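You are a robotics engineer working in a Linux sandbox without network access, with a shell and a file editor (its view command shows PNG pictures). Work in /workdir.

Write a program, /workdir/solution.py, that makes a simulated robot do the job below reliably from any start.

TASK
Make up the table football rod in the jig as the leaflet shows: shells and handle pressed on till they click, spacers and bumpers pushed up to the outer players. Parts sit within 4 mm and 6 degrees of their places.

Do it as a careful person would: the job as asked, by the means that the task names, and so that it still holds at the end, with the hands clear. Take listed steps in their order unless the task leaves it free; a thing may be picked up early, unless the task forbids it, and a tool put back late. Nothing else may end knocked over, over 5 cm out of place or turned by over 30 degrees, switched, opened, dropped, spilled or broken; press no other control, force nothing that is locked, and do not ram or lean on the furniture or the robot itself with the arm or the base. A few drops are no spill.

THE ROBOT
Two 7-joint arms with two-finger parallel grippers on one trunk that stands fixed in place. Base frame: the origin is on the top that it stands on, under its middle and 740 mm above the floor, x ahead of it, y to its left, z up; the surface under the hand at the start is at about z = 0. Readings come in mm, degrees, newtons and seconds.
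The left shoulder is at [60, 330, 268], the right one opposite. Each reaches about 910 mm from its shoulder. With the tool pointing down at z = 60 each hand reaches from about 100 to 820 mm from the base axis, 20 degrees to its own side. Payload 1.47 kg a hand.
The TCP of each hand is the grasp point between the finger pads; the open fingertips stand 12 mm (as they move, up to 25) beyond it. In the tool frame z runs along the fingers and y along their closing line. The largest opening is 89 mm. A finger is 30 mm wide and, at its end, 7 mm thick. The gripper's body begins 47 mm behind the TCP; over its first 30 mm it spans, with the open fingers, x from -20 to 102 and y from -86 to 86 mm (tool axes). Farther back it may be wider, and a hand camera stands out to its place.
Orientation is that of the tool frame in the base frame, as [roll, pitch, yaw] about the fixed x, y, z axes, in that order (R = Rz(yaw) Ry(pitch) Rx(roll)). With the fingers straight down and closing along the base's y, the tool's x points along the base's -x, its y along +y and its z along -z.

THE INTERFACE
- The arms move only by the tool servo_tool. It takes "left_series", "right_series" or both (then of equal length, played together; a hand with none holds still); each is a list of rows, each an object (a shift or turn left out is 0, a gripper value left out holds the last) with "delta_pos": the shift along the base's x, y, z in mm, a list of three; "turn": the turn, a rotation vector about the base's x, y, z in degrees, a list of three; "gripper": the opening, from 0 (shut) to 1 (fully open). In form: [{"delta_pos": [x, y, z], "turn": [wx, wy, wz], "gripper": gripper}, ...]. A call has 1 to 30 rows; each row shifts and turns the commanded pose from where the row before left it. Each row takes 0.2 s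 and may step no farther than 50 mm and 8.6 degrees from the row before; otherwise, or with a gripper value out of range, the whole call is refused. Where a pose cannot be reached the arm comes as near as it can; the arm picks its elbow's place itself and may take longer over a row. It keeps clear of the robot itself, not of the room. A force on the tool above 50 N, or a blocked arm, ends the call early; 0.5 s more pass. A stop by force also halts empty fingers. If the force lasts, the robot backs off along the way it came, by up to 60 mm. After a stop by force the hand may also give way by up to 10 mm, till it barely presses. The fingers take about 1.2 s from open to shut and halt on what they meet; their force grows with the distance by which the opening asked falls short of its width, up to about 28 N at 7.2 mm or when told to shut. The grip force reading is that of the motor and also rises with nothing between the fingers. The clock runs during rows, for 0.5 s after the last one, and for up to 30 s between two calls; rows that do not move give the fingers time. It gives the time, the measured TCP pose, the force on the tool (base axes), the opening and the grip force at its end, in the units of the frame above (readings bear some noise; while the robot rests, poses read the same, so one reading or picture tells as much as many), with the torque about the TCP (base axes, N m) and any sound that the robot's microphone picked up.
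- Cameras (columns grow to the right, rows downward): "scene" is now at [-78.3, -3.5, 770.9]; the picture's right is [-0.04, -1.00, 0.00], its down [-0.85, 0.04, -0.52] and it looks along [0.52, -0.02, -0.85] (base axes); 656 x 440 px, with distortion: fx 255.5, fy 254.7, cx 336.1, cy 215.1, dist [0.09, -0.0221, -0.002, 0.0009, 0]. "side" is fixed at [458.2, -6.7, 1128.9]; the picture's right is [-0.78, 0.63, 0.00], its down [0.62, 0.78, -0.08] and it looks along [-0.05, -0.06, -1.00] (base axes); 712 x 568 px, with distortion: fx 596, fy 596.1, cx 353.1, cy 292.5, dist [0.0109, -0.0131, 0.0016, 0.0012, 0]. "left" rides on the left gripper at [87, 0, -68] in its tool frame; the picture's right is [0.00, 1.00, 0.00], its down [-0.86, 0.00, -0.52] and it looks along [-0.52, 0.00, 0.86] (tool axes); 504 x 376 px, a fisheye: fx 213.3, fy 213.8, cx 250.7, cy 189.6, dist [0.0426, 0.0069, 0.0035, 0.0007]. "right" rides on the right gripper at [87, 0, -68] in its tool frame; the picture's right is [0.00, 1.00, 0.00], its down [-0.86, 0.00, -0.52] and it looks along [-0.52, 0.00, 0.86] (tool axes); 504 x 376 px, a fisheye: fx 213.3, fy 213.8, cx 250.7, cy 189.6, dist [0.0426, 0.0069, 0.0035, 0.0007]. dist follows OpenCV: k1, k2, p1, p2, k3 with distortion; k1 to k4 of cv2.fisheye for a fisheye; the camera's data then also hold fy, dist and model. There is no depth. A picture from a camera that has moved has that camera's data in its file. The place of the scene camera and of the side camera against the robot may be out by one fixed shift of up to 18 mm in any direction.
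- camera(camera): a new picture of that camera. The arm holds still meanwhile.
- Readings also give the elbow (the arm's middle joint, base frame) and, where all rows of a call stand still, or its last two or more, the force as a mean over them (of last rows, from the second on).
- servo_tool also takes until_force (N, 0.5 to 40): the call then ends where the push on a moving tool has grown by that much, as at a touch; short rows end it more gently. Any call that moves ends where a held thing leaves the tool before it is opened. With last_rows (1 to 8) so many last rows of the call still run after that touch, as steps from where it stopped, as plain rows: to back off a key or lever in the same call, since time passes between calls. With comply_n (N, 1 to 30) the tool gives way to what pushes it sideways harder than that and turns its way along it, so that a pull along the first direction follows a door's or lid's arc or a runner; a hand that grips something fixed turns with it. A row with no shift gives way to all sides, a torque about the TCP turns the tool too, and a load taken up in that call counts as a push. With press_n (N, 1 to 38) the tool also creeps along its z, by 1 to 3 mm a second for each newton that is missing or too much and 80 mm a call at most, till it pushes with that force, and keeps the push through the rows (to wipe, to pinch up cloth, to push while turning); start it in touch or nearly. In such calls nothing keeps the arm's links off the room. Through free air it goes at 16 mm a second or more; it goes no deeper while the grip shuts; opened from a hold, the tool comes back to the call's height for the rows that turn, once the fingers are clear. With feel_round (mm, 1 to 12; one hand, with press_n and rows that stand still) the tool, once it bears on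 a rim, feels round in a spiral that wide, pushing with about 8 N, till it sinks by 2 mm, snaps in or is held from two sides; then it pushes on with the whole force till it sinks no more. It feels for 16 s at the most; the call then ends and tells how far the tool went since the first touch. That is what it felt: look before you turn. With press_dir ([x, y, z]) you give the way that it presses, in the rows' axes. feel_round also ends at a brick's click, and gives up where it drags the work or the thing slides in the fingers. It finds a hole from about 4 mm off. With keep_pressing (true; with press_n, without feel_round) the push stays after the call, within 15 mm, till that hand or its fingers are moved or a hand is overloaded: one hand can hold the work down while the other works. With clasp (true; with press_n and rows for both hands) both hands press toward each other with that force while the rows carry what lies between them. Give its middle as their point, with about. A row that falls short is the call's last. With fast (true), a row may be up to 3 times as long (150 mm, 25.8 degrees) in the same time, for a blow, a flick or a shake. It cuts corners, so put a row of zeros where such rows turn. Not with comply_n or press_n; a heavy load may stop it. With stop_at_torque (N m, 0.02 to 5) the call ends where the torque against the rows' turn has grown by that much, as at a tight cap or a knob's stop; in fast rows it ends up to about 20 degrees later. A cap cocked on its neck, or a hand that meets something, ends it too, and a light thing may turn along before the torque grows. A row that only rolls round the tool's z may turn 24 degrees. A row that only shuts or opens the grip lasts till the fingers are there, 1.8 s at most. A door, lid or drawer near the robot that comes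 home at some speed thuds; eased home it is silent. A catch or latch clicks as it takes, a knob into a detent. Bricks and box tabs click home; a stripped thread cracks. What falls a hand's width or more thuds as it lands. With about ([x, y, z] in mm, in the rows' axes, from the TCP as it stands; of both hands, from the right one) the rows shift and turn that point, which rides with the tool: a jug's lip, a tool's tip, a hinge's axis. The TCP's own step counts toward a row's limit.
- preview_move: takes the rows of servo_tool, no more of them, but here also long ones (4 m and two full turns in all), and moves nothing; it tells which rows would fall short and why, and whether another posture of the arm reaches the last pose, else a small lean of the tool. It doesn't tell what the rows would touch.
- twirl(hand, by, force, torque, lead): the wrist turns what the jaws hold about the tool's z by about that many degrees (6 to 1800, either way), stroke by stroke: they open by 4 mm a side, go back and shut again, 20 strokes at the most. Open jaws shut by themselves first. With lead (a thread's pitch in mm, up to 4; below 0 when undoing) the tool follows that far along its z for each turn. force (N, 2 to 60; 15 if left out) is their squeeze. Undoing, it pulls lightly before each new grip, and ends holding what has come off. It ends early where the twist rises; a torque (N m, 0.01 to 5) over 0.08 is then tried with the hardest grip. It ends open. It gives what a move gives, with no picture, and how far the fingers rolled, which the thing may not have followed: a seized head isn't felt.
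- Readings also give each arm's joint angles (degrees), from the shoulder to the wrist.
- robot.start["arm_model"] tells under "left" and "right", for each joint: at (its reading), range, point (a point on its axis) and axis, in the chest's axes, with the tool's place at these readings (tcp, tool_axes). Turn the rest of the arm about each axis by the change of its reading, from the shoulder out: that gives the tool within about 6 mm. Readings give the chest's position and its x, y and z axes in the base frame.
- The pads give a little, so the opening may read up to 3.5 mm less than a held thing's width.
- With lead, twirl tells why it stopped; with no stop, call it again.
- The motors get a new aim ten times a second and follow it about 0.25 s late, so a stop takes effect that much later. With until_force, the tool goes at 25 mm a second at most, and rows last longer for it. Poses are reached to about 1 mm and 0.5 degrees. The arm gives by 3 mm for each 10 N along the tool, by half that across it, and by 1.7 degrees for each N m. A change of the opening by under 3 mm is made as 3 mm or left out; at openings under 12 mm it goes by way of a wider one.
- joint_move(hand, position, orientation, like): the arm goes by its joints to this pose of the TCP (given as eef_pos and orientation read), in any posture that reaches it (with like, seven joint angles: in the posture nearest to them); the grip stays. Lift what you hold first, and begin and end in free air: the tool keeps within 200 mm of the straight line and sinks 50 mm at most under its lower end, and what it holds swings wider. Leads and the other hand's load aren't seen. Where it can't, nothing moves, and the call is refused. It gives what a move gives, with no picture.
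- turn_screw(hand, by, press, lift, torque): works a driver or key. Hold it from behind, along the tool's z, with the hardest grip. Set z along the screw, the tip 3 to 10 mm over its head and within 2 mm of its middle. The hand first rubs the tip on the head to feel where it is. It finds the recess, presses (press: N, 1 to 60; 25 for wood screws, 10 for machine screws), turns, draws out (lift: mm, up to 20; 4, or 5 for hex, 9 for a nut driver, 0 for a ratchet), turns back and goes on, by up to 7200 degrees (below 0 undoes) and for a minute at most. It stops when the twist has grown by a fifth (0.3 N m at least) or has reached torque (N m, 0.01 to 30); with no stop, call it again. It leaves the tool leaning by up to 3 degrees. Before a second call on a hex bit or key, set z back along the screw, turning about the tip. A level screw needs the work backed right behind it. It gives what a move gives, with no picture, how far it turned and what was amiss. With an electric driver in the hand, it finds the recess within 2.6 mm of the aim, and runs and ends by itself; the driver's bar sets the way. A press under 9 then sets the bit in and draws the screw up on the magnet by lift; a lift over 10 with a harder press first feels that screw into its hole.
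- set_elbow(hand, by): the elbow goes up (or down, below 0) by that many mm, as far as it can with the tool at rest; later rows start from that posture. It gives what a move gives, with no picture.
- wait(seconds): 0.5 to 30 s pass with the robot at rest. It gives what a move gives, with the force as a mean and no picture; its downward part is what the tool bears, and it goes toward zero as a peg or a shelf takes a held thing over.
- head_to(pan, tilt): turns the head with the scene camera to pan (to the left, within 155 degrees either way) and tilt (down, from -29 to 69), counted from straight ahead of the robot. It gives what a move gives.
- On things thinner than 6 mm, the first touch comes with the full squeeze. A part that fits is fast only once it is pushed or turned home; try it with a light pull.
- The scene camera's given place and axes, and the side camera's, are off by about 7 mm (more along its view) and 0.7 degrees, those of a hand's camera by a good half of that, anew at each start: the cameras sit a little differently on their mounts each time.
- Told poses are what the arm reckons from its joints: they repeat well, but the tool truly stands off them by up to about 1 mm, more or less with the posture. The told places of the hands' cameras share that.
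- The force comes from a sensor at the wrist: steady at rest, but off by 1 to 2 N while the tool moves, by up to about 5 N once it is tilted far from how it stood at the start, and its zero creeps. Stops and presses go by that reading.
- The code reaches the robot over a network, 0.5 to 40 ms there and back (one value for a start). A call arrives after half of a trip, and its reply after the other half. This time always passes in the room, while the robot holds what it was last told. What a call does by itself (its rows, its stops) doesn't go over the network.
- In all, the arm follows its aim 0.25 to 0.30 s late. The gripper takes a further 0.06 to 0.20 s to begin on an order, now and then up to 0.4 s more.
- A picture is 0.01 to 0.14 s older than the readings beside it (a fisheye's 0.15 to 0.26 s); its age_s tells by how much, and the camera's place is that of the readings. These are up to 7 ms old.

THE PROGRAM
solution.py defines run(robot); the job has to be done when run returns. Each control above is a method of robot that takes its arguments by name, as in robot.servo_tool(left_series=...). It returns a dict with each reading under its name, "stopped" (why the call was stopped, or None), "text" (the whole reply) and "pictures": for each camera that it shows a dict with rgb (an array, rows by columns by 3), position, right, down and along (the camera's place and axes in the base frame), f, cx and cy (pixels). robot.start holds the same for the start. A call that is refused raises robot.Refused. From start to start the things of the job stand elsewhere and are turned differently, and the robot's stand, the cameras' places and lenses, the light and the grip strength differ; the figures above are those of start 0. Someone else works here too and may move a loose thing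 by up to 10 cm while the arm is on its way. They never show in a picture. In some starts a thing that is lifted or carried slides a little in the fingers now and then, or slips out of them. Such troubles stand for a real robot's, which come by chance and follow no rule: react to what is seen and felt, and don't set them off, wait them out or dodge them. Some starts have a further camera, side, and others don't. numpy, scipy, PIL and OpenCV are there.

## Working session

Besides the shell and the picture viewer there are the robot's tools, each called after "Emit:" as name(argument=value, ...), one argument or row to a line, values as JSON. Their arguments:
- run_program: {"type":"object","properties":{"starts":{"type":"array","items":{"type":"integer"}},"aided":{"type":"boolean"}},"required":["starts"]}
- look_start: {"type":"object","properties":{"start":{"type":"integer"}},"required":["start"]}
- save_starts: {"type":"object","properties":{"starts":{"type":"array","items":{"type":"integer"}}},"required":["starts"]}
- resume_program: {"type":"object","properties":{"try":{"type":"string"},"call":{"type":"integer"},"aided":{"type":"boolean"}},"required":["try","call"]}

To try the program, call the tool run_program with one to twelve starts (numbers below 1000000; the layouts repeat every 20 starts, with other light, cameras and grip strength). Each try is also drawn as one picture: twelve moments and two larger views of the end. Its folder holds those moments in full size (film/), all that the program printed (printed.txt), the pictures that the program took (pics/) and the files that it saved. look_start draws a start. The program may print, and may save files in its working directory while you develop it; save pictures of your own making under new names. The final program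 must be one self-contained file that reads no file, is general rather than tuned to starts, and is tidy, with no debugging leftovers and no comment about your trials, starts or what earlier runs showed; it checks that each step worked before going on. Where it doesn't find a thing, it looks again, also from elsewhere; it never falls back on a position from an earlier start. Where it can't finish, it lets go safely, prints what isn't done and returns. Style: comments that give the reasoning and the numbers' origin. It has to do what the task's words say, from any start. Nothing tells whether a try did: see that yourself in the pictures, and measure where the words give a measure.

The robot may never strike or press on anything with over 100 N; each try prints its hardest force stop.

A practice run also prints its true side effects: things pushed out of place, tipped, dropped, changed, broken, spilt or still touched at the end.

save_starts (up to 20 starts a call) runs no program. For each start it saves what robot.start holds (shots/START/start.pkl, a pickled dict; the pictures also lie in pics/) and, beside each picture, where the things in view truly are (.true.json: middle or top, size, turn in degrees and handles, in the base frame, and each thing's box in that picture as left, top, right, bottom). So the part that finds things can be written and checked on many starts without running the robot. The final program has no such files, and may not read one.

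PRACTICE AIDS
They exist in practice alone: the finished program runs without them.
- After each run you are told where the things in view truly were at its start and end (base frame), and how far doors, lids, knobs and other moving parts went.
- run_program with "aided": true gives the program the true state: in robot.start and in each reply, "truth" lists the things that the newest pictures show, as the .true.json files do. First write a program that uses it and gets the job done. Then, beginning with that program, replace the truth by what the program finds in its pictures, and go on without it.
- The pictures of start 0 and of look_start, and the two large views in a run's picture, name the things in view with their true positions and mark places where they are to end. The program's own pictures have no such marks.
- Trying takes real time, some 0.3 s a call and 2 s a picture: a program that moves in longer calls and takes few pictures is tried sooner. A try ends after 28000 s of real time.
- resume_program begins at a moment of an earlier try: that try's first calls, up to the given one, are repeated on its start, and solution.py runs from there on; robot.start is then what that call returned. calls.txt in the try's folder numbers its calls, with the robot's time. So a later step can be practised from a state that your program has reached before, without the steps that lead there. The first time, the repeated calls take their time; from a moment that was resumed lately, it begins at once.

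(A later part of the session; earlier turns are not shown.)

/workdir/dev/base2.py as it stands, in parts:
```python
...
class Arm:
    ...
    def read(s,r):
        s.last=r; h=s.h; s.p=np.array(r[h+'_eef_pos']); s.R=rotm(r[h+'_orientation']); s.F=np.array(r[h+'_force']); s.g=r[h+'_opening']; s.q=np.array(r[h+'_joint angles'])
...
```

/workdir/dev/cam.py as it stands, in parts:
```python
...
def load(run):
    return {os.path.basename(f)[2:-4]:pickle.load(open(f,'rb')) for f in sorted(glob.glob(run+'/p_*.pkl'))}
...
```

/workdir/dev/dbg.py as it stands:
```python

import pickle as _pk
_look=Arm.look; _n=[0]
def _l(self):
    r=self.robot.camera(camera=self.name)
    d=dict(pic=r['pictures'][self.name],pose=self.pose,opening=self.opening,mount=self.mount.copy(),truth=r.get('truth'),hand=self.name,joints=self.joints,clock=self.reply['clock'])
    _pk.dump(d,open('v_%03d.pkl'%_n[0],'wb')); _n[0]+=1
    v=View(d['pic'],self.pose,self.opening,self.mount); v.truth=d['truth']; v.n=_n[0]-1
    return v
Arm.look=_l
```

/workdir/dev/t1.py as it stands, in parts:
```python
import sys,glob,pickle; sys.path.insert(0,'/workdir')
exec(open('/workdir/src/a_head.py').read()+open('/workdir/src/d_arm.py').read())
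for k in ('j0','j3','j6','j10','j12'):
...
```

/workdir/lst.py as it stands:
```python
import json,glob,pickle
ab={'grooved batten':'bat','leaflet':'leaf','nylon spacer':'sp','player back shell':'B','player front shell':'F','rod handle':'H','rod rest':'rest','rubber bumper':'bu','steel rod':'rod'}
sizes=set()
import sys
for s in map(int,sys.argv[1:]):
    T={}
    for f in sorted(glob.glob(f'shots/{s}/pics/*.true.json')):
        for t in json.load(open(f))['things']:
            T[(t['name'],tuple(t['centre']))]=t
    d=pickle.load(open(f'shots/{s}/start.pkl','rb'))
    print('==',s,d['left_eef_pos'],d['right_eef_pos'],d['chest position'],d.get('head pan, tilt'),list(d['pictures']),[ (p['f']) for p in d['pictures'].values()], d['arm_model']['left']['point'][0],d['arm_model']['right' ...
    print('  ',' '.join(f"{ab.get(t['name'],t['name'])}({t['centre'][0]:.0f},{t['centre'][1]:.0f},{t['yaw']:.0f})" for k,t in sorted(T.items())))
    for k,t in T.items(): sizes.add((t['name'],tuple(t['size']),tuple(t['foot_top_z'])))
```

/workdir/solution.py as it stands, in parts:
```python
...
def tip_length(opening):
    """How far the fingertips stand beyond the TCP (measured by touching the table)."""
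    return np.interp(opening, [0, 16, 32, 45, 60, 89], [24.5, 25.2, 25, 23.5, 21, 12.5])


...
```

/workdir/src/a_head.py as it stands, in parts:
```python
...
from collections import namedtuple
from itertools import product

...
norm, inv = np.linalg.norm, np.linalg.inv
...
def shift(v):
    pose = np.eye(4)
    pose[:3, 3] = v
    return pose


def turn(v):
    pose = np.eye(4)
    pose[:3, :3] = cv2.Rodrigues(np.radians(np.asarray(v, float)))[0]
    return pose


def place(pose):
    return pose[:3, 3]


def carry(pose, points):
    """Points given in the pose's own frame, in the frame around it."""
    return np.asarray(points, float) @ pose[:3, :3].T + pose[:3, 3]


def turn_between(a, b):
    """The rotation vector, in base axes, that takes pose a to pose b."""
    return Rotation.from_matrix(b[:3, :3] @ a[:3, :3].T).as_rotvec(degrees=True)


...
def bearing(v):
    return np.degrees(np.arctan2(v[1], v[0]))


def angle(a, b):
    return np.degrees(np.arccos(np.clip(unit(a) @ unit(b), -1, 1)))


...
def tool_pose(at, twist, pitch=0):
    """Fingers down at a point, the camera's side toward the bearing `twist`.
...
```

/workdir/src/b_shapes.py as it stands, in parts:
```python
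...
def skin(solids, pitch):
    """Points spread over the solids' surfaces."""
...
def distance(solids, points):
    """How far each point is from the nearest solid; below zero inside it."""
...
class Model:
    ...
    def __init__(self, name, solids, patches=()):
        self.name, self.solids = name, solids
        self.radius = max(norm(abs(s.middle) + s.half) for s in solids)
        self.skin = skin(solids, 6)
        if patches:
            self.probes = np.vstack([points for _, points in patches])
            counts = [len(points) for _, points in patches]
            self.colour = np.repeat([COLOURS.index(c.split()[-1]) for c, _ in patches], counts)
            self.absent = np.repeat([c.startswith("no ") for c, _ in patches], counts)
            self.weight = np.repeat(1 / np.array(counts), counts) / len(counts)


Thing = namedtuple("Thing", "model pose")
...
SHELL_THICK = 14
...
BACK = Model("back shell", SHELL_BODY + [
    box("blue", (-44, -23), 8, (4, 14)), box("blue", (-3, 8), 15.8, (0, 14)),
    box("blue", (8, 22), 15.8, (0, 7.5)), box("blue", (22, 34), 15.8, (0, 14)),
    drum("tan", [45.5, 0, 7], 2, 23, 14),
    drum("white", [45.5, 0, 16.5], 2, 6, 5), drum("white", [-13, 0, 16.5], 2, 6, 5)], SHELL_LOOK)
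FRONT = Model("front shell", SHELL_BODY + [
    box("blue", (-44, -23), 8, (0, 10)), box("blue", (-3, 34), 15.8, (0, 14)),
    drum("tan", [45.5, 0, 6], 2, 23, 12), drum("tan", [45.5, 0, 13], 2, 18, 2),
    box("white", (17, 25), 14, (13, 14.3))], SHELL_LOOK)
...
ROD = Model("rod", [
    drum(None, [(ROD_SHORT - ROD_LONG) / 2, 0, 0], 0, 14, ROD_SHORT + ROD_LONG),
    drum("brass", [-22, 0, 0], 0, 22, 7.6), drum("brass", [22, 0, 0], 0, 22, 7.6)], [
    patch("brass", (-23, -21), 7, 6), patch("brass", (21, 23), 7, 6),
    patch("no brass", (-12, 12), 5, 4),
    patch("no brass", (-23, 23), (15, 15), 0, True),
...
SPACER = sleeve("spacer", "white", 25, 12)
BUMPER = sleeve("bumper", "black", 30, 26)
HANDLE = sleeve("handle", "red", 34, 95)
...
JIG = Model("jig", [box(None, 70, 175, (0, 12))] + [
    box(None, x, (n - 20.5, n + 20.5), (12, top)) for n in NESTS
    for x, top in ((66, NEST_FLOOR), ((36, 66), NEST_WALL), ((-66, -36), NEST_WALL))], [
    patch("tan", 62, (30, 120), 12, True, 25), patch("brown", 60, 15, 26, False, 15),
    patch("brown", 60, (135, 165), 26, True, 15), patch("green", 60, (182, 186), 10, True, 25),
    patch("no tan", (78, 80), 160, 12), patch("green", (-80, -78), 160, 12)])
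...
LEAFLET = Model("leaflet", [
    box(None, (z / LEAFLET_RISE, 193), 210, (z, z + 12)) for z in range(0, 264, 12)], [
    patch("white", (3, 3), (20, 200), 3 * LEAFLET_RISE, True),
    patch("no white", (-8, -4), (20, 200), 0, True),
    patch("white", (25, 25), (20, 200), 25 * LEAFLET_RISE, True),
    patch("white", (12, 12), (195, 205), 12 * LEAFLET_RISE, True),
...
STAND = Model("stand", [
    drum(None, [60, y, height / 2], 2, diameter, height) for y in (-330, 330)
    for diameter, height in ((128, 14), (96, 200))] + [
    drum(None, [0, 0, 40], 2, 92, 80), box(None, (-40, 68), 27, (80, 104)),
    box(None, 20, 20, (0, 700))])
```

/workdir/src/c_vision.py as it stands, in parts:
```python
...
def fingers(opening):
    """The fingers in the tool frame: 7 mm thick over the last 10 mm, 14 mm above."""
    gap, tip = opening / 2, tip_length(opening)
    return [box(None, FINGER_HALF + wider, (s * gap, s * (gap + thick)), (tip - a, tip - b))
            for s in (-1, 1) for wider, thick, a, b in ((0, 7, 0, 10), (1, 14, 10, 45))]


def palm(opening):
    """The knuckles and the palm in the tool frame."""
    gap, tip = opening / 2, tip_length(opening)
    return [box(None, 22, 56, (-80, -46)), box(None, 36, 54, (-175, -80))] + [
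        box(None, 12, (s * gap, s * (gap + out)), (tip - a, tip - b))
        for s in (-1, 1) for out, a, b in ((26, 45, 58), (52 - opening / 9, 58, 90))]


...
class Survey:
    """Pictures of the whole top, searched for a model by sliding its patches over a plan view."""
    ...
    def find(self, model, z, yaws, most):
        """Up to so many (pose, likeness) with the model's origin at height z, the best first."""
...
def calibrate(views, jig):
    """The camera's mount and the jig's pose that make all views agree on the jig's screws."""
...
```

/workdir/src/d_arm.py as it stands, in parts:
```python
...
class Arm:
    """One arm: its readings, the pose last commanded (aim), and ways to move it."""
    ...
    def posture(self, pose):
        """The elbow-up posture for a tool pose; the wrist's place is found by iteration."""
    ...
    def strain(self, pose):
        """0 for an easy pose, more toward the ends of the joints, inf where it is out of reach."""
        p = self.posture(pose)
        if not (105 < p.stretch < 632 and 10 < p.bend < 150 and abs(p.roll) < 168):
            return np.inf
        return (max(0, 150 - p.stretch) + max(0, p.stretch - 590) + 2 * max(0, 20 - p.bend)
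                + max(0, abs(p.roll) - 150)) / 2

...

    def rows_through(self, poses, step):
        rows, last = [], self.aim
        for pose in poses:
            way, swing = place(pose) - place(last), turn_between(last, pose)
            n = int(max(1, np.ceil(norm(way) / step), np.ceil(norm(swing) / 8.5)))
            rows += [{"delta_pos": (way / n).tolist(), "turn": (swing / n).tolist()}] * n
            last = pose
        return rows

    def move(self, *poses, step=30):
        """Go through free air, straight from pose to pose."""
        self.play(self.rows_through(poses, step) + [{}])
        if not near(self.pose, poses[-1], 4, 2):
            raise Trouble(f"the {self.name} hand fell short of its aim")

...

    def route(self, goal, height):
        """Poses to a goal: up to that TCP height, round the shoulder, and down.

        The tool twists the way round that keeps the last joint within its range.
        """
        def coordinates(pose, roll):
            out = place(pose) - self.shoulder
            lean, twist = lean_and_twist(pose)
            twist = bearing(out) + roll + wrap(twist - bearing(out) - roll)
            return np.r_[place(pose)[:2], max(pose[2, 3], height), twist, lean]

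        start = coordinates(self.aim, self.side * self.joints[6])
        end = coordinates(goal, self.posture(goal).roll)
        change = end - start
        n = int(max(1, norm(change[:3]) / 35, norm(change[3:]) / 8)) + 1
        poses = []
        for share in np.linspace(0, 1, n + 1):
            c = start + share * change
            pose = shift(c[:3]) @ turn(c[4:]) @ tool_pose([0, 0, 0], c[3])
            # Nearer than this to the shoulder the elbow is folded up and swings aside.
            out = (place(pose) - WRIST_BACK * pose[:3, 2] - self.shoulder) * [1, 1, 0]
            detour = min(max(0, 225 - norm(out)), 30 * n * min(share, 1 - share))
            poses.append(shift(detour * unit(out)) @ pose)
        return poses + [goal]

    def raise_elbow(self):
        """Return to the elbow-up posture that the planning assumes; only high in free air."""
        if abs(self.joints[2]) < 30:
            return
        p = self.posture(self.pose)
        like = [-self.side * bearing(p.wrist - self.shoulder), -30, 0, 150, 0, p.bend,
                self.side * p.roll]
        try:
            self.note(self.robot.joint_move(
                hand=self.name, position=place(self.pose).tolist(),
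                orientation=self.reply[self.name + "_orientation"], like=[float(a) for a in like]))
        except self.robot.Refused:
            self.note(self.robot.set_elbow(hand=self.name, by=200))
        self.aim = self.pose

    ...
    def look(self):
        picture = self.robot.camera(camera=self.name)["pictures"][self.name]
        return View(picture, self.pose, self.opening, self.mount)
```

View /workdir/start0/pics/000_side.png

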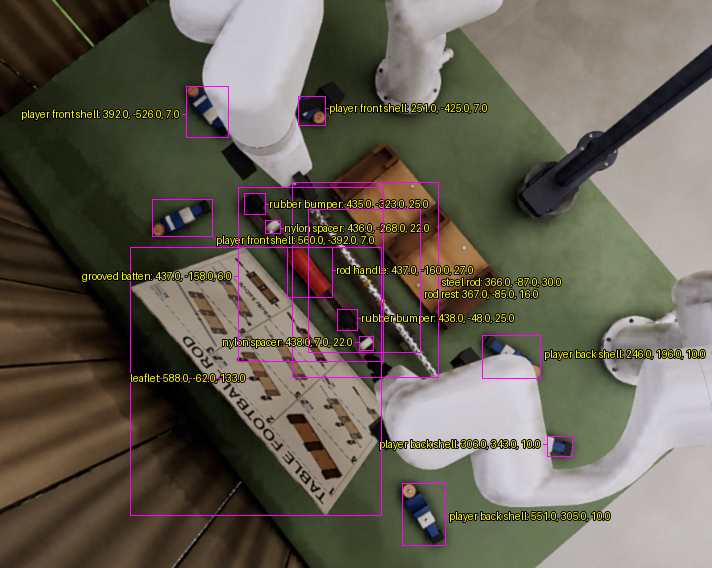

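View /workdir/start0/pics/000_scene.png

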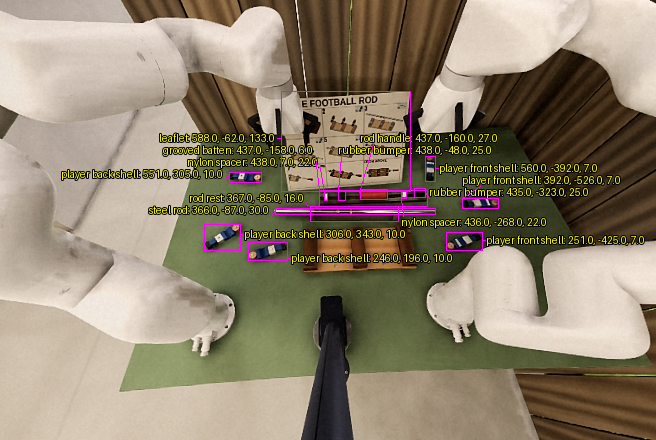

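```bash
cd /workdir; python3 lst.py $(seq 0 19) | grep -v '^==' | cut -c1-330 | cat -n; python3 -c "
import pickle
d=pickle.load(open('runs/010_start0/v_001.pkl','rb'))
print(d['truth'][:3]); print({k:(v if k!='rgb' else 0) for k,v in d['pic'].items()})
"
```

```text
     1	   bat(437,-158,-90) leaf(588,-62,-87) sp(436,-268,90) sp(438,7,90) B(246,196,16) B(306,343,-144) B(551,305,172) F(251,-425,17) F(392,-526,-180) F(560,-392,-102) H(437,-160,-90) rest(367,-85,-93) bu(435,-323,90) bu(438,-48,90) rod(366,-87,-3)
     2	   bat(409,-84,-94) leaf(587,-130,-88) sp(401,-193,86) sp(422,81,86) B(132,165,-58) B(415,314,52) B(492,222,-104) F(237,-629,4) F(292,-335,97) F(479,-464,106) H(409,-86,-94) rest(320,-121,-92) bu(397,-248,86) bu(418,26,86) rod(319,-124,-2)
     3	   bat(427,-42,-90) leaf(577,-30,-94) sp(427,-152,90) sp(428,123,90) B(160,237,-100) B(287,316,-79) B(452,284,36) F(225,-324,157) F(249,-593,84) F(419,-409,-38) H(427,-44,-90) rest(331,-17,-89) bu(427,-207,90) bu(427,68,90) rod(331,-19,1)
     4	   bat(480,0,-100) leaf(650,-1,-89) sp(461,-108,80) sp(507,163,80) B(219,237,119) B(346,311,141) B(495,298,-178) F(221,-355,61) F(337,-269,14) F(528,-372,-171) H(479,-2,-100) rest(385,-31,-91) bu(452,-162,80) bu(498,109,80) rod(385,-33,-1)
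     5	   bat(455,-107,-88) leaf(619,-200,-84) sp(448,58,92) sp(459,-217,92) B(338,237,91) B(480,273,-84) B(520,152,57) F(266,-511,-71) F(340,-343,-154) F(444,-572,-123) H(455,-109,-88) rest(356,-115,-91) bu(451,3,92) bu(461,-272,92) rod(355,-118,-1)
     6	   bat(405,-62,-85) leaf(558,-157,-89) sp(391,102,95) sp(415,-172,95) B(161,148,-96) B(251,360,51) B(290,237,-59) F(223,-525,61) F(311,-362,-144) F(446,-503,146) H(406,-64,-85) rest(328,-109,-89) bu(396,47,95) bu(420,-227,95) rod(327,-111,1)
     7	   bat(480,-49,-84) leaf(647,-25,-92) sp(462,115,96) sp(491,-158,96) B(188,269,59) B(481,239,-99) B(498,339,147) F(290,-309,106) F(307,-415,-151) F(488,-326,-109) H(480,-51,-84) rest(353,-16,-92) bu(468,60,96) bu(497,-213,96) rod(352,-18,-2)
     8	   bat(419,-159,-90) leaf(610,-233,-95) sp(418,-269,90) sp(420,6,90) B(194,330,64) B(315,190,-89) B(450,331,-87) F(292,-462,-116) F(343,-643,-142) F(419,-443,-134) H(419,-161,-90) rest(357,-167,-90) bu(418,-324,90) bu(419,-49,90) rod(357,-169,0)
     9	   bat(433,-148,-89) leaf(573,-132,-90) sp(430,17,91) sp(436,-257,91) B(137,198,76) B(246,196,-3) B(504,167,82) F(238,-519,87) F(425,-559,78) F(437,-424,-84) H(433,-150,-89) rest(312,-120,-90) bu(431,-38,91) bu(437,-312,91) rod(311,-123,0)
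    10	   bat(475,-138,-92) leaf(639,-227,-95) sp(471,-248,88) sp(482,27,88) B(245,143,136) B(410,282,-102) B(427,176,-80) F(275,-535,-117) F(317,-394,111) F(499,-636,60) H(475,-140,-92) rest(373,-170,-90) bu(468,-303,88) bu(480,-28,88) rod(373,-172,0)
    11	   bat(405,-147,-88) leaf(552,-156,-92) sp(399,18,92) sp(408,-257,92) B(202,264,174) B(304,252,-147) B(498,135,75) F(255,-653,-121) F(275,-378,121) F(287,-508,-83) H(405,-149,-88) rest(334,-157,-89) bu(401,-37,92) bu(410,-312,92) rod(333,-160,1)
    12	   bat(437,-112,-94) leaf(634,-234,-96) sp(429,-222,86) sp(448,52,86) B(219,186,-36) B(403,352,0) B(477,184,-97) F(181,-397,133) F(437,-591,-88) F(454,-506,-89) H(437,-114,-94) rest(353,-79,-91) bu(425,-277,86) bu(444,-3,86) rod(352,-82,-1)
    13	   bat(462,-5,-91) leaf(611,-29,-93) sp(459,-115,89) sp(466,160,89) B(185,361,-129) B(461,258,62) B(462,406,145) F(249,-426,100) F(310,-285,-60) F(445,-309,79) H(462,-7,-91) rest(364,-12,-88) bu(458,-170,89) bu(465,105,89) rod(363,-15,2)
    14	   bat(431,-18,-93) leaf(628,10,-98) sp(425,-128,87) sp(439,147,87) B(236,391,-73) B(338,488,-103) B(351,233,79) F(252,-453,94) F(416,-444,-171) F(452,-276,100) H(431,-20,-93) rest(350,-74,-92) bu(423,-182,87) bu(436,92,87) rod(350,-77,-2)
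    15	   bat(461,-43,-90) leaf(618,-29,-94) sp(460,122,90) sp(462,-153,90) B(183,418,67) B(443,444,79) B(515,296,-86) F(330,-345,97) F(383,-418,-92) F(502,-454,-2) H(461,-45,-90) rest(372,-11,-85) bu(460,67,90) bu(462,-208,90) rod(371,-13,5)
    16	   bat(322,-174,-90) leaf(535,-97,-88) sp(321,-284,90) sp(324,-9,90) B(259,414,15) B(351,143,55) B(361,347,42) F(152,-479,35) F(196,-340,-31) F(476,-490,28) H(322,-176,-90) rest(246,-65,-90) bu(321,-339,90) bu(323,-64,90) rod(245,-68,0)
    17	   bat(353,-123,-86) leaf(529,-124,-92) sp(342,42,94) sp(361,-233,94) B(208,387,157) B(235,242,-96) B(394,198,26) F(274,-396,55) F(390,-592,-151) F(435,-424,55) H(353,-125,-86) rest(273,-107,-87) bu(346,-13,94) bu(364,-288,94) rod(273,-109,3)
    18	   bat(457,184,-90) leaf(630,161,-84) sp(456,349,90) sp(458,74,90) B(152,583,112) B(263,477,-164) B(407,533,84) F(224,-236,-140) F(344,-393,65) F(397,-185,12) H(457,182,-90) rest(374,136,-92) bu(457,294,90) bu(458,19,90) rod(374,133,-2)
    19	   bat(432,-191,-87) leaf(614,-141,-98) sp(422,-26,93) sp(439,-301,93) B(336,159,121) B(346,295,-88) B(530,160,-4) F(336,-530,-154) F(465,-662,-48) F(474,-493,140) H(433,-193,-87) rest(362,-207,-89) bu(426,-81,93) bu(442,-356,93) rod(361,-209,1)
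    20	   bat(467,-14,-98) leaf(635,-21,-92) sp(451,-123,82) sp(490,149,82) B(396,316,126) B(459,440,-72) B(501,304,5) F(343,-255,-43) F(396,-404,-38) F(541,-320,175) H(466,-16,-98) rest(375,-40,-92) bu(443,-177,82) bu(482,95,82) rod(374,-43,-2)
[{'name': 'player back shell', 'centre': [306.0, 343.0, 10.0], 'size': [32.0, 114.0, 19.0], 'yaw': -144.0, 'tilt': 0, 'foot_top_z': [0.0, 19.0]}, {'name': 'player back shell', 'centre': [551.0, 305.0, 10.0], 'size': [32.0, 114.0, 19.0], 'yaw': 172.0, 'tilt': 0, 'foot_top_z': [0.0, 19.0]}, {'name': 'player back shell', 'centre': [246.0, 196.0, 10.0], 'size': [32.0, 114.0, 19.0], 'yaw': 16.0, 'tilt': 0, 'foot_top_z': [0.0, 19.0]}]
{'position': array([330. , 184.8, 366.8]), 'right': array([-1.    ,  0.003 ,  0.0012]), 'down': array([0.0032, 0.9602, 0.2793]), 'along': array([-4.000e-04,  2.793e-01, -9.602e-01]), 'f': 213.3, 'cx': 250.7, 'cy': 189.6, 'fy': 213.8, 'dist': array([0.0426, 0.0069, 0.0035, 0.0007]), 'model': 'fisheye', 'age_s': 0.173, 'rgb': 0}
```

```bash
cd /workdir; python3 lst.py $(seq 0 23) 35 37 55 112 | grep '^==' | awk '{print}' | cut -c1-250 | sed 's/\[.left.*\] \[2[0-9].*\] \[/[/' | head -8; python3 - <<'E'
import pickle,glob
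for f in sorted(glob.glob('runs/006_start0/p_*.pkl'))[:1]:
    d=pickle.load(open(f,'rb')); print(list(d['state']))
E
grep -h -i "heard" runs/00*/printed.txt | head -5 | cut -c1-420; cat dev/e6.py; grep -h -i "fall short" runs/*/printed.txt | head -3 | cut -c1-600
```

```text
== 0 [452.1, 100.0, 267.6] [381.9, -261.1, 316.3] [-0.1, -0.0, 268.1] [-2.5, 58.6] ['scene', 'right', 'left', 'side'] [255.5, 213.3, 213.3, 596.0] [60.0, 330.0, 0.0] [60.0, -330.0, 0.0]
== 1 [495.5, 10.3, 258.5] [248.4, -683.5, 292.2] [0.1, 0.1, 268.1] None ['scene', 'right', 'left', 'side'] [435.9, 213.3, 213.3, 642.4] [60.0, 330.0, 0.0] [60.0, -330.0, 0.0]
== 2 [372.5, 121.0, 336.3] [471.1, -285.2, 251.2] [-0.2, -0.0, 268.0] None ['scene', 'right', 'left', 'side'] [471.4, 213.3, 213.3, 637.9] [60.0, 330.0, 0.0] [60.0, -330.0, 0.0]
== 3 [438.4, 148.6, 257.9] [423.2, -186.4, 247.0] [-0.1, -0.2, 268.0] None ['scene', 'right', 'left', 'side'] [554.7, 213.3, 213.3, 778.1] [60.0, 330.0, 0.0] [60.0, -330.0, 0.0]
== 4 [385.9, 66.7, 350.8] [350.9, -301.6, 332.9] [0.2, -0.1, 268.0] None ['scene', 'right', 'left', 'side'] [424.2, 213.3, 213.3, 776.6] [60.0, 330.0, 0.0] [60.0, -330.0, 0.0]
== 5 [463.0, -2.9, 333.9] [426.7, -437.3, 341.2] [-0.0, 0.0, 268.0] None ['scene', 'right', 'left', 'side'] [530.6, 213.3, 213.3, 634.8] [60.0, 330.0, 0.0] [60.0, -330.0, 0.0]
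== 6 [384.1, 75.8, 299.5] [485.0, -337.3, 253.1] [0.1, 0.1, 267.9] None ['scene', 'right', 'left', 'side'] [536.4, 213.3, 213.3, 627.6] [60.0, 330.0, 0.0] [60.0, -330.0, 0.0]
== 7 [462.1, 24.6, 288.7] [400.0, -500.4, 292.4] [0.0, 0.0, 268.0] None ['scene', 'right', 'left', 'side'] [498.1, 213.3, 213.3, 530.3] [60.0, 330.0, 0.0] [60.0, -330.0, 0.0]
['stopped', 'text', 'clock', 'left_eef_pos', 'left_orientation', 'left_force', 'left_mean force', 'left_torque', 'left_opening', 'left_finger_force', 'left_joint angles', 'left_elbow', 'right_eef_pos', 'right_orientation', 'right_force', 'right_mean force', 'right_torque', 'right_opening', 'right_finger_force', 'right_joint angles', 'right_elbow', "right joints allow a turn about the tool's z of", 'chest position', 'chest axes', 'head pan, tilt']
press r [256.  -89.1  76.6] F [ 0.4 -0.1  0.7] T [-0.04, -0.03, -0.03] g 0.0 16.7 ['heard: snap', 'stopped in row 23 (right hand): the force on the tool changed by as mu']
press r [ 256.  -240.2   76.6] F [-0.8 -0.5  2. ] T [-0.01, 0.03, -0.01] g 0.0 17.0 ['heard: snap', 'stopped in row 21 (right hand): the force on the tool changed by as mu']
home r [ 257.1 -379.3   57.1] F [ -1.3 -24.6  -1.1] T [-0.53, 0.06, 0.43] g 31.6 27.6 ['heard: snap']
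def run(robot):
    L,R=Arm(robot,'left'),Arm(robot,'right')
    t=time.time()
    r=robot.joint_move(hand='right',position=[330,-300,250],orientation=[180,0,90],like=[5,-20,0,150,0,50,-85]); R.read(r); R.sync(); R.log('jm'); print(R.q,r['clock'],time.time()-t)
    r=robot.joint_move(hand='left',position=[330,150,250],orientation=[180,0,90],like=[35,-20,0,150,0,50,125]); L.read(r); L.sync(); L.log('jm'); print(L.q,r['clock'],time.time()-t)
    A=R
    A.line([330,-300,150],tool(90))
    L.line([330,-100,200],tool(90,-59),rest=2)
    for g in (0,45,89): A.grip(g); L.pic('g%d'%g)
    A.line([330,-300,150],tool(0),rest=2); L.pic('gs'); print(A.q)
    L.line([330,250,200],tool(0),rest=2)
    A.line([250,0,120],tool(0,-40),rest=2); A.pic('pole0')
    A.line([330,-300,150],tool(0),rest=2)
    L.line([250,0,120],tool(0,-40),rest=2); L.pic('pole1')
    L.line([180,100,120],tool(45,-30),rest=2); L.pic('pole2'); L.log('')
    L.line([250,-50,100],tool(0),rest=2)
    t=time.time()
    for x in (140,120,100,80,60):
      for z in (50,):
        print(x,z,robot.preview_move(left_series=[{'delta_pos':[x-250,50,0]},{'delta_pos':[0,0,z-100]}])['text'])
    print(time.time()-t)
    L.line([350,330,100],tool(0),rest=2)
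    for r,tl in ((180,0),(160,0),(140,0),(140,-15),(120,-15),(120,-25),(100,-30),(90,-45)):
        print(r,tl,robot.preview_move(left_series=[{'turn':[0,-tl,0]},{'delta_pos':[60+r-350,0,-30]},{'delta_pos':[0,0,-42]}])['text'])
{'stopped': None, 'text': 'left hand would fall short: row 1 (row 1: the arm is stretched; short by 374.0 mm and 0.0 degrees; no clear posture reaches the last pose from here)', 'left hand would fall short': 'row 1 (row 1: the arm is stretched; short by 374.0 mm and 0.0 degrees; no clear posture reaches the last pose from here)', 'truth': [{'name': 'player back shell', 'centre': [306.0, 343.0, 10.0], 'size': [32.0, 114.0, 19.0], 'yaw': -144.0, 'tilt': 0, 'foot_top_z': [0.0, 19.0]}, {'name': 'player back shell', 'centre': [551.0, 305.0, 10.0], 'size': [32.0, 114.0, 19.0], 'yaw': 172.0, 'tilt': 
60 50 left hand would fall short: row 2 (row 2: the arm would meet the robot's body; short by 26.0 mm and 0.0 degrees; no clear posture reaches the last pose from here; it does with the tool turned by [-11.0, 11.0, 0.0] degrees about the base axes)
160 0 left hand would fall short: row 3 (row 3: joint 2, 4 at its end (1 is at the shoulder); short by 43.0 mm and 0.0 degrees; another posture of the arm reaches the last pose)
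```

```bash
cd /workdir; cat > src/e_plan.py <<'E'
# --------------------------------------------------------------------------------- planning

Hold = namedtuple("Hold", "tool width final")       # the tool's pose in the part's frame
Plan = namedtuple("Plan", "cost arm part hold source target")
JAW_ROOM = 14                                       # the jaws open this much wider than a part
TRAVEL_HEIGHT = 115                                 # a carried part then hangs above all but the leaflet


def holds_at(edge, low, high, width, final, leans):
    """Holds whose pads reach forward to x = edge and cover the part's side from low to high.

    The hand leans forward by each of the angles, with its camera ahead or behind.
    """
    holds = []
    for lean, twist in product(leans, (0, 180)):
        tool = turn(lean * Y) @ tool_pose(tip_length(width) * Z, twist)
        a = np.radians(lean)
        tip = [edge - FINGER_HALF * np.cos(a) - max(0, (high - low) * np.tan(a)), 0,
               low + FINGER_HALF * abs(np.sin(a))]
        holds.append(Hold(shift(tip) @ tool, width, final))
    return holds


def shell_holds(final):
    places = {"torso": (28, 31.6), "shorts": (-6, 25.6), "foot": (-30, 23.2)}
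    return [hold for name, (edge, width) in places.items() for hold in holds_at(
        edge, 3, SHELL_THICK, width, name == final, (0, -12, 12, -24, 24))]


# A front shell goes in by its shorts, as the rod is in the fingers' way at the torso. The rod is
# held as near its middle as its collar allows. A ring's leading face stands out of the jaws.
HOLDS = {BACK: shell_holds("torso"), FRONT: shell_holds("shorts"),
         ROD: holds_at(-31, -13, 0, 14, True, (0,)),
         SPACER: holds_at(3.5, -8.5, 0, 25, True, (0,)),
         BUMPER: holds_at(11, -11, 0, 30, True, (0,)),
         HANDLE: holds_at(15, -12, 0, 33, True, (0,))}


def alike(model, pose, flips=(0,)):
    """The poses of a part that come to the same thing: round parts may be spun about their axis."""
    spins = (0,) if model in (BACK, FRONT) else (0, -15, 15, -30, 30, -45, 45)
    return [pose @ turn(flip * Z) @ turn(spin * X) for flip in flips for spin in spins]


@lru_cache
def hand_skin(opening):
    return np.vstack([skin(fingers(opening), 6), skin(palm(opening) + HAND_FITTINGS, 11)])


def gap(points, things, radius=0):
    """The least distance of balls from things; only counted up to 30 mm."""
    least = 30
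    for model, pose in things:
        local = carry(inv(pose), points)
        local = local[(abs(local - model.middle) < model.half + radius + least).all(1)]
        if len(local):
            least = min(least, distance(model.solids, local).min() - radius)
    return least


def arm_gap(arm, tool, opening, things):
    """How clear the hand is, and the wrist and forearm: a chain of balls of 55 mm radius."""
    p = arm.posture(tool)
    links = np.vstack([carry(tool, [-200 * Z, -260 * Z]), np.linspace(p.wrist, p.elbow, 6)])
    return min(gap(carry(tool, hand_skin(round(opening))), things),
               gap(links, [t for t in things if t.model is LEAFLET], 55))


def stance_cost(arm, tool, width, things):
    """How awkward it is to come down to a tool pose with open jaws; inf if it can't be done."""
    cost = arm.strain(tool) + arm.strain(shift(60 * Z) @ tool) + angle(tool[:3, 2], -Z)
    if cost == np.inf:
        return cost
    opening = round(width + JAW_ROOM)
    tips = carry(tool, np.vstack([hand_skin(opening), hand_skin(round(width))]))
    if min(tips[:, 2].min(), gap(tips, things)) < 0.5:
        return np.inf
    # What lies under the fingertips may be near, since its height is known; all else may not.
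    room = min(arm_gap(arm, shift(up * Z) @ tool, opening, things) for up in (12, 40))
    return np.inf if room < 1.5 else cost + max(0, 12 - room) ** 2 / 2


def way_out(arm, part, hold, things):
    """The level shift that brings a part out from under the rod; None if there is none."""
    body = carry(part.pose, part.model.skin)
    things = [t for t in things if t.model is ROD]
    for length, heading in product(range(0, 200, 20), range(0, 360, 30)):
        way = carry(turn(heading * Z), length * X)
        if min(gap(body + way + up * Z, things) for up in (12, 24, 36)) > 7 and all(
                arm_gap(arm, shift(share * way) @ part.pose @ hold.tool, hold.width, things) > 4
                for share in np.linspace(0, 1, length // 7 + 1)
        ) and arm.strain(shift(way) @ part.pose @ hold.tool) < 30:
            return way
    return None


class Bench:
    """What stands on the top, and the ways among it."""

    def __init__(self):
        self.jig = None
        self.fixtures, self.loose, self.built = [], [], []
        self.green = None

    def things(self, but=None):
        fixed = [Thing(STAND, np.eye(4))] + ([] if self.jig is None else [Thing(JIG, self.jig)])
        return [t for t in fixed + self.fixtures + self.built + self.loose if t is not but]

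    def route(self, arm, goal, load=None):
        """The straightest route that keeps the arm and its load 20 mm from everything."""
        things, routes = self.things(), []
        for bow in (0, -60, 60, -120, -180):
            poses = arm.route(goal, TRAVEL_HEIGHT, bow * X)
            rooms = [arm_gap(arm, pose, arm.opening, things) for pose in poses[:-1]]
            if load:
                rooms += [gap(carry(pose @ load.pose, load.model.skin), things) for pose in poses[:-1]]
            awkward = sum(min(100, arm.strain(pose)) for pose in poses)
            routes.append((10 * sum(max(0, 20 - r) ** 2 for r in rooms) + awkward + abs(bow), poses))
            if routes[-1][0] < 60:
                break
        return min(routes, key=lambda route: route[0])[1]

    def plans(self, arms, part, targets, run_in, final):
        """All ways to take a part and bring it to one of the targets, the easiest first."""
        things, plans = self.things(but=part), []
        flips = (0, 180) if part.model in (SPACER, BUMPER) else (0,)
        for arm, hold in product(arms, HOLDS[part.model]):
            if final and not hold.final:
                continue

            def cost(pose):
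                return stance_cost(arm, pose @ hold.tool, hold.width, things)

            sources = [(cost(pose), pose) for pose in alike(part.model, part.pose, flips)]
            sources = [(c, pose) for c, pose in sources if c < np.inf
                       and way_out(arm, Thing(part.model, pose), hold, things) is not None]
            ends = [((cost(pose) + cost(shift(-run_in) @ pose)) / 2, pose)
                    for target in targets for pose in alike(part.model, target) if sources]
            for (a, source), (b, target) in product(sources, ends):
                # Short ways, small turns and a wrist near its middle are preferred.
                effort = (norm(place(target) - place(source)) + norm(turn_between(source, target))
                          + abs(arm.posture(target @ hold.tool).roll)
                          + norm(place(source) - arm.shoulder)) / 40
                if b < np.inf:
                    plans.append(Plan(a + b + effort, arm, part, hold, source, target))
        return sorted(plans, key=lambda plan: plan.cost)


E
python3 - <<'E'
import re
p='src/a_head.py'; s=open(p).read()
s=s.replace("from itertools import product","from functools import lru_cache\nfrom itertools import product"); open(p,'w').write(s)
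p='src/b_shapes.py'; s=open(p).read()
s=s.replace("""        self.radius = max(norm(abs(s.middle) + s.half) for s in solids)
        self.skin = skin(solids, 6)
""","""        self.skin = skin(solids, 6)
        self.half = np.ptp(self.skin, axis=0) / 2
        self.middle = self.skin.min(0) + self.half
"""); open(p,'w').write(s)
p='src/d_arm.py'; s=open(p).read()
s=s.replace('''    def route(self, goal, height):
        """Poses to a goal: up to that TCP height, round the shoulder, and down.
''','''    def route(self, goal, height, bow):
        """Poses to a goal: up to that TCP height, across with a bow to one side, and down.
''')
s=s.replace("pose = shift(c[:3]) @ turn(c[4:]) @ tool_pose([0, 0, 0], c[3])","pose = (shift(c[:3] + np.sin(np.pi * share) * bow) @ turn(c[4:])\n                    @ tool_pose([0, 0, 0], c[3]))")
s=s.replace('''    def raise_elbow(self):''','''    def reaches(self, poses):
        """Whether the robot says that it can follow these poses from where the tool is."""
        rows = self.rows_through(poses, np.inf, np.inf)
        return "short" not in self.robot.preview_move(**{self.name + "_series": rows})["text"]

    def raise_elbow(self):''')
s=s.replace("def rows_through(self, poses, step):","def rows_through(self, poses, step, degrees=8.5):").replace("norm(swing) / 8.5","norm(swing) / degrees")
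open(p,'w').write(s)
E
cat > dev/e8.py <<'E'
def run(robot):
    import time
    arms=[Arm(robot,'left'),Arm(robot,'right')]; B=Bench()
    for a in sorted(arms,key=lambda a:-a.side*a.pose[1,3]):
        a.move(shift([330,a.side*np.clip(a.side*a.pose[1,3],200,520),300]-place(a.aim))@a.aim)
        a.raise_elbow()
        a.move(*B.route(a,tool_pose([330,500*a.side,280],-90*a.side,15))); a.raise_elbow()
    V=[]
    for a in arms:
        for y in (500,250,0):
            a.move(*B.route(a,tool_pose([330,y*a.side,280],-90*a.side,15))); V.append(a.look())
        a.move(*B.route(a,tool_pose([280,500*a.side,280],0)))
    S=Survey(V)
    B.jig,sc=S.find(JIG,0,range(-24,25,3),2)[0]
    B.fixtures=[Thing(LEAFLET,S.find(LEAFLET,0,range(-30,31,2),3)[0][0])]
    print('jig',place(B.jig).round(1),sc)
    for a in arms:
        W=[]; mid=bearing(place(B.jig)-a.shoulder)/2
        for tw,z,pitch,y in ((-75,150,0,0),(-75,80,0,-40),(0,190,-15,0),(0,100,0,0),(75,80,0,40),(75,150,0,0)):
            g=tool_pose(carry(B.jig,[20,y,z]),mid+tw,pitch)
            try: a.move(*B.route(a,g))
            except Trouble as e: print(e,a.reply['text'][-300:])
            W.append(a.look())
        try:
            m,j=calibrate(W,B.jig); print(a.name,m.round(2),place(j).round(2),round(bearing(j[:3,0]),2))
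        except Trouble as e: print(e)
        a.move(*B.route(a,tool_pose([280,500*a.side,280],0)))
E
cat src/*.py dev/dbg.py dev/e8.py > solution.py; python3 -c "import solution"
```

```text
(no output)
```

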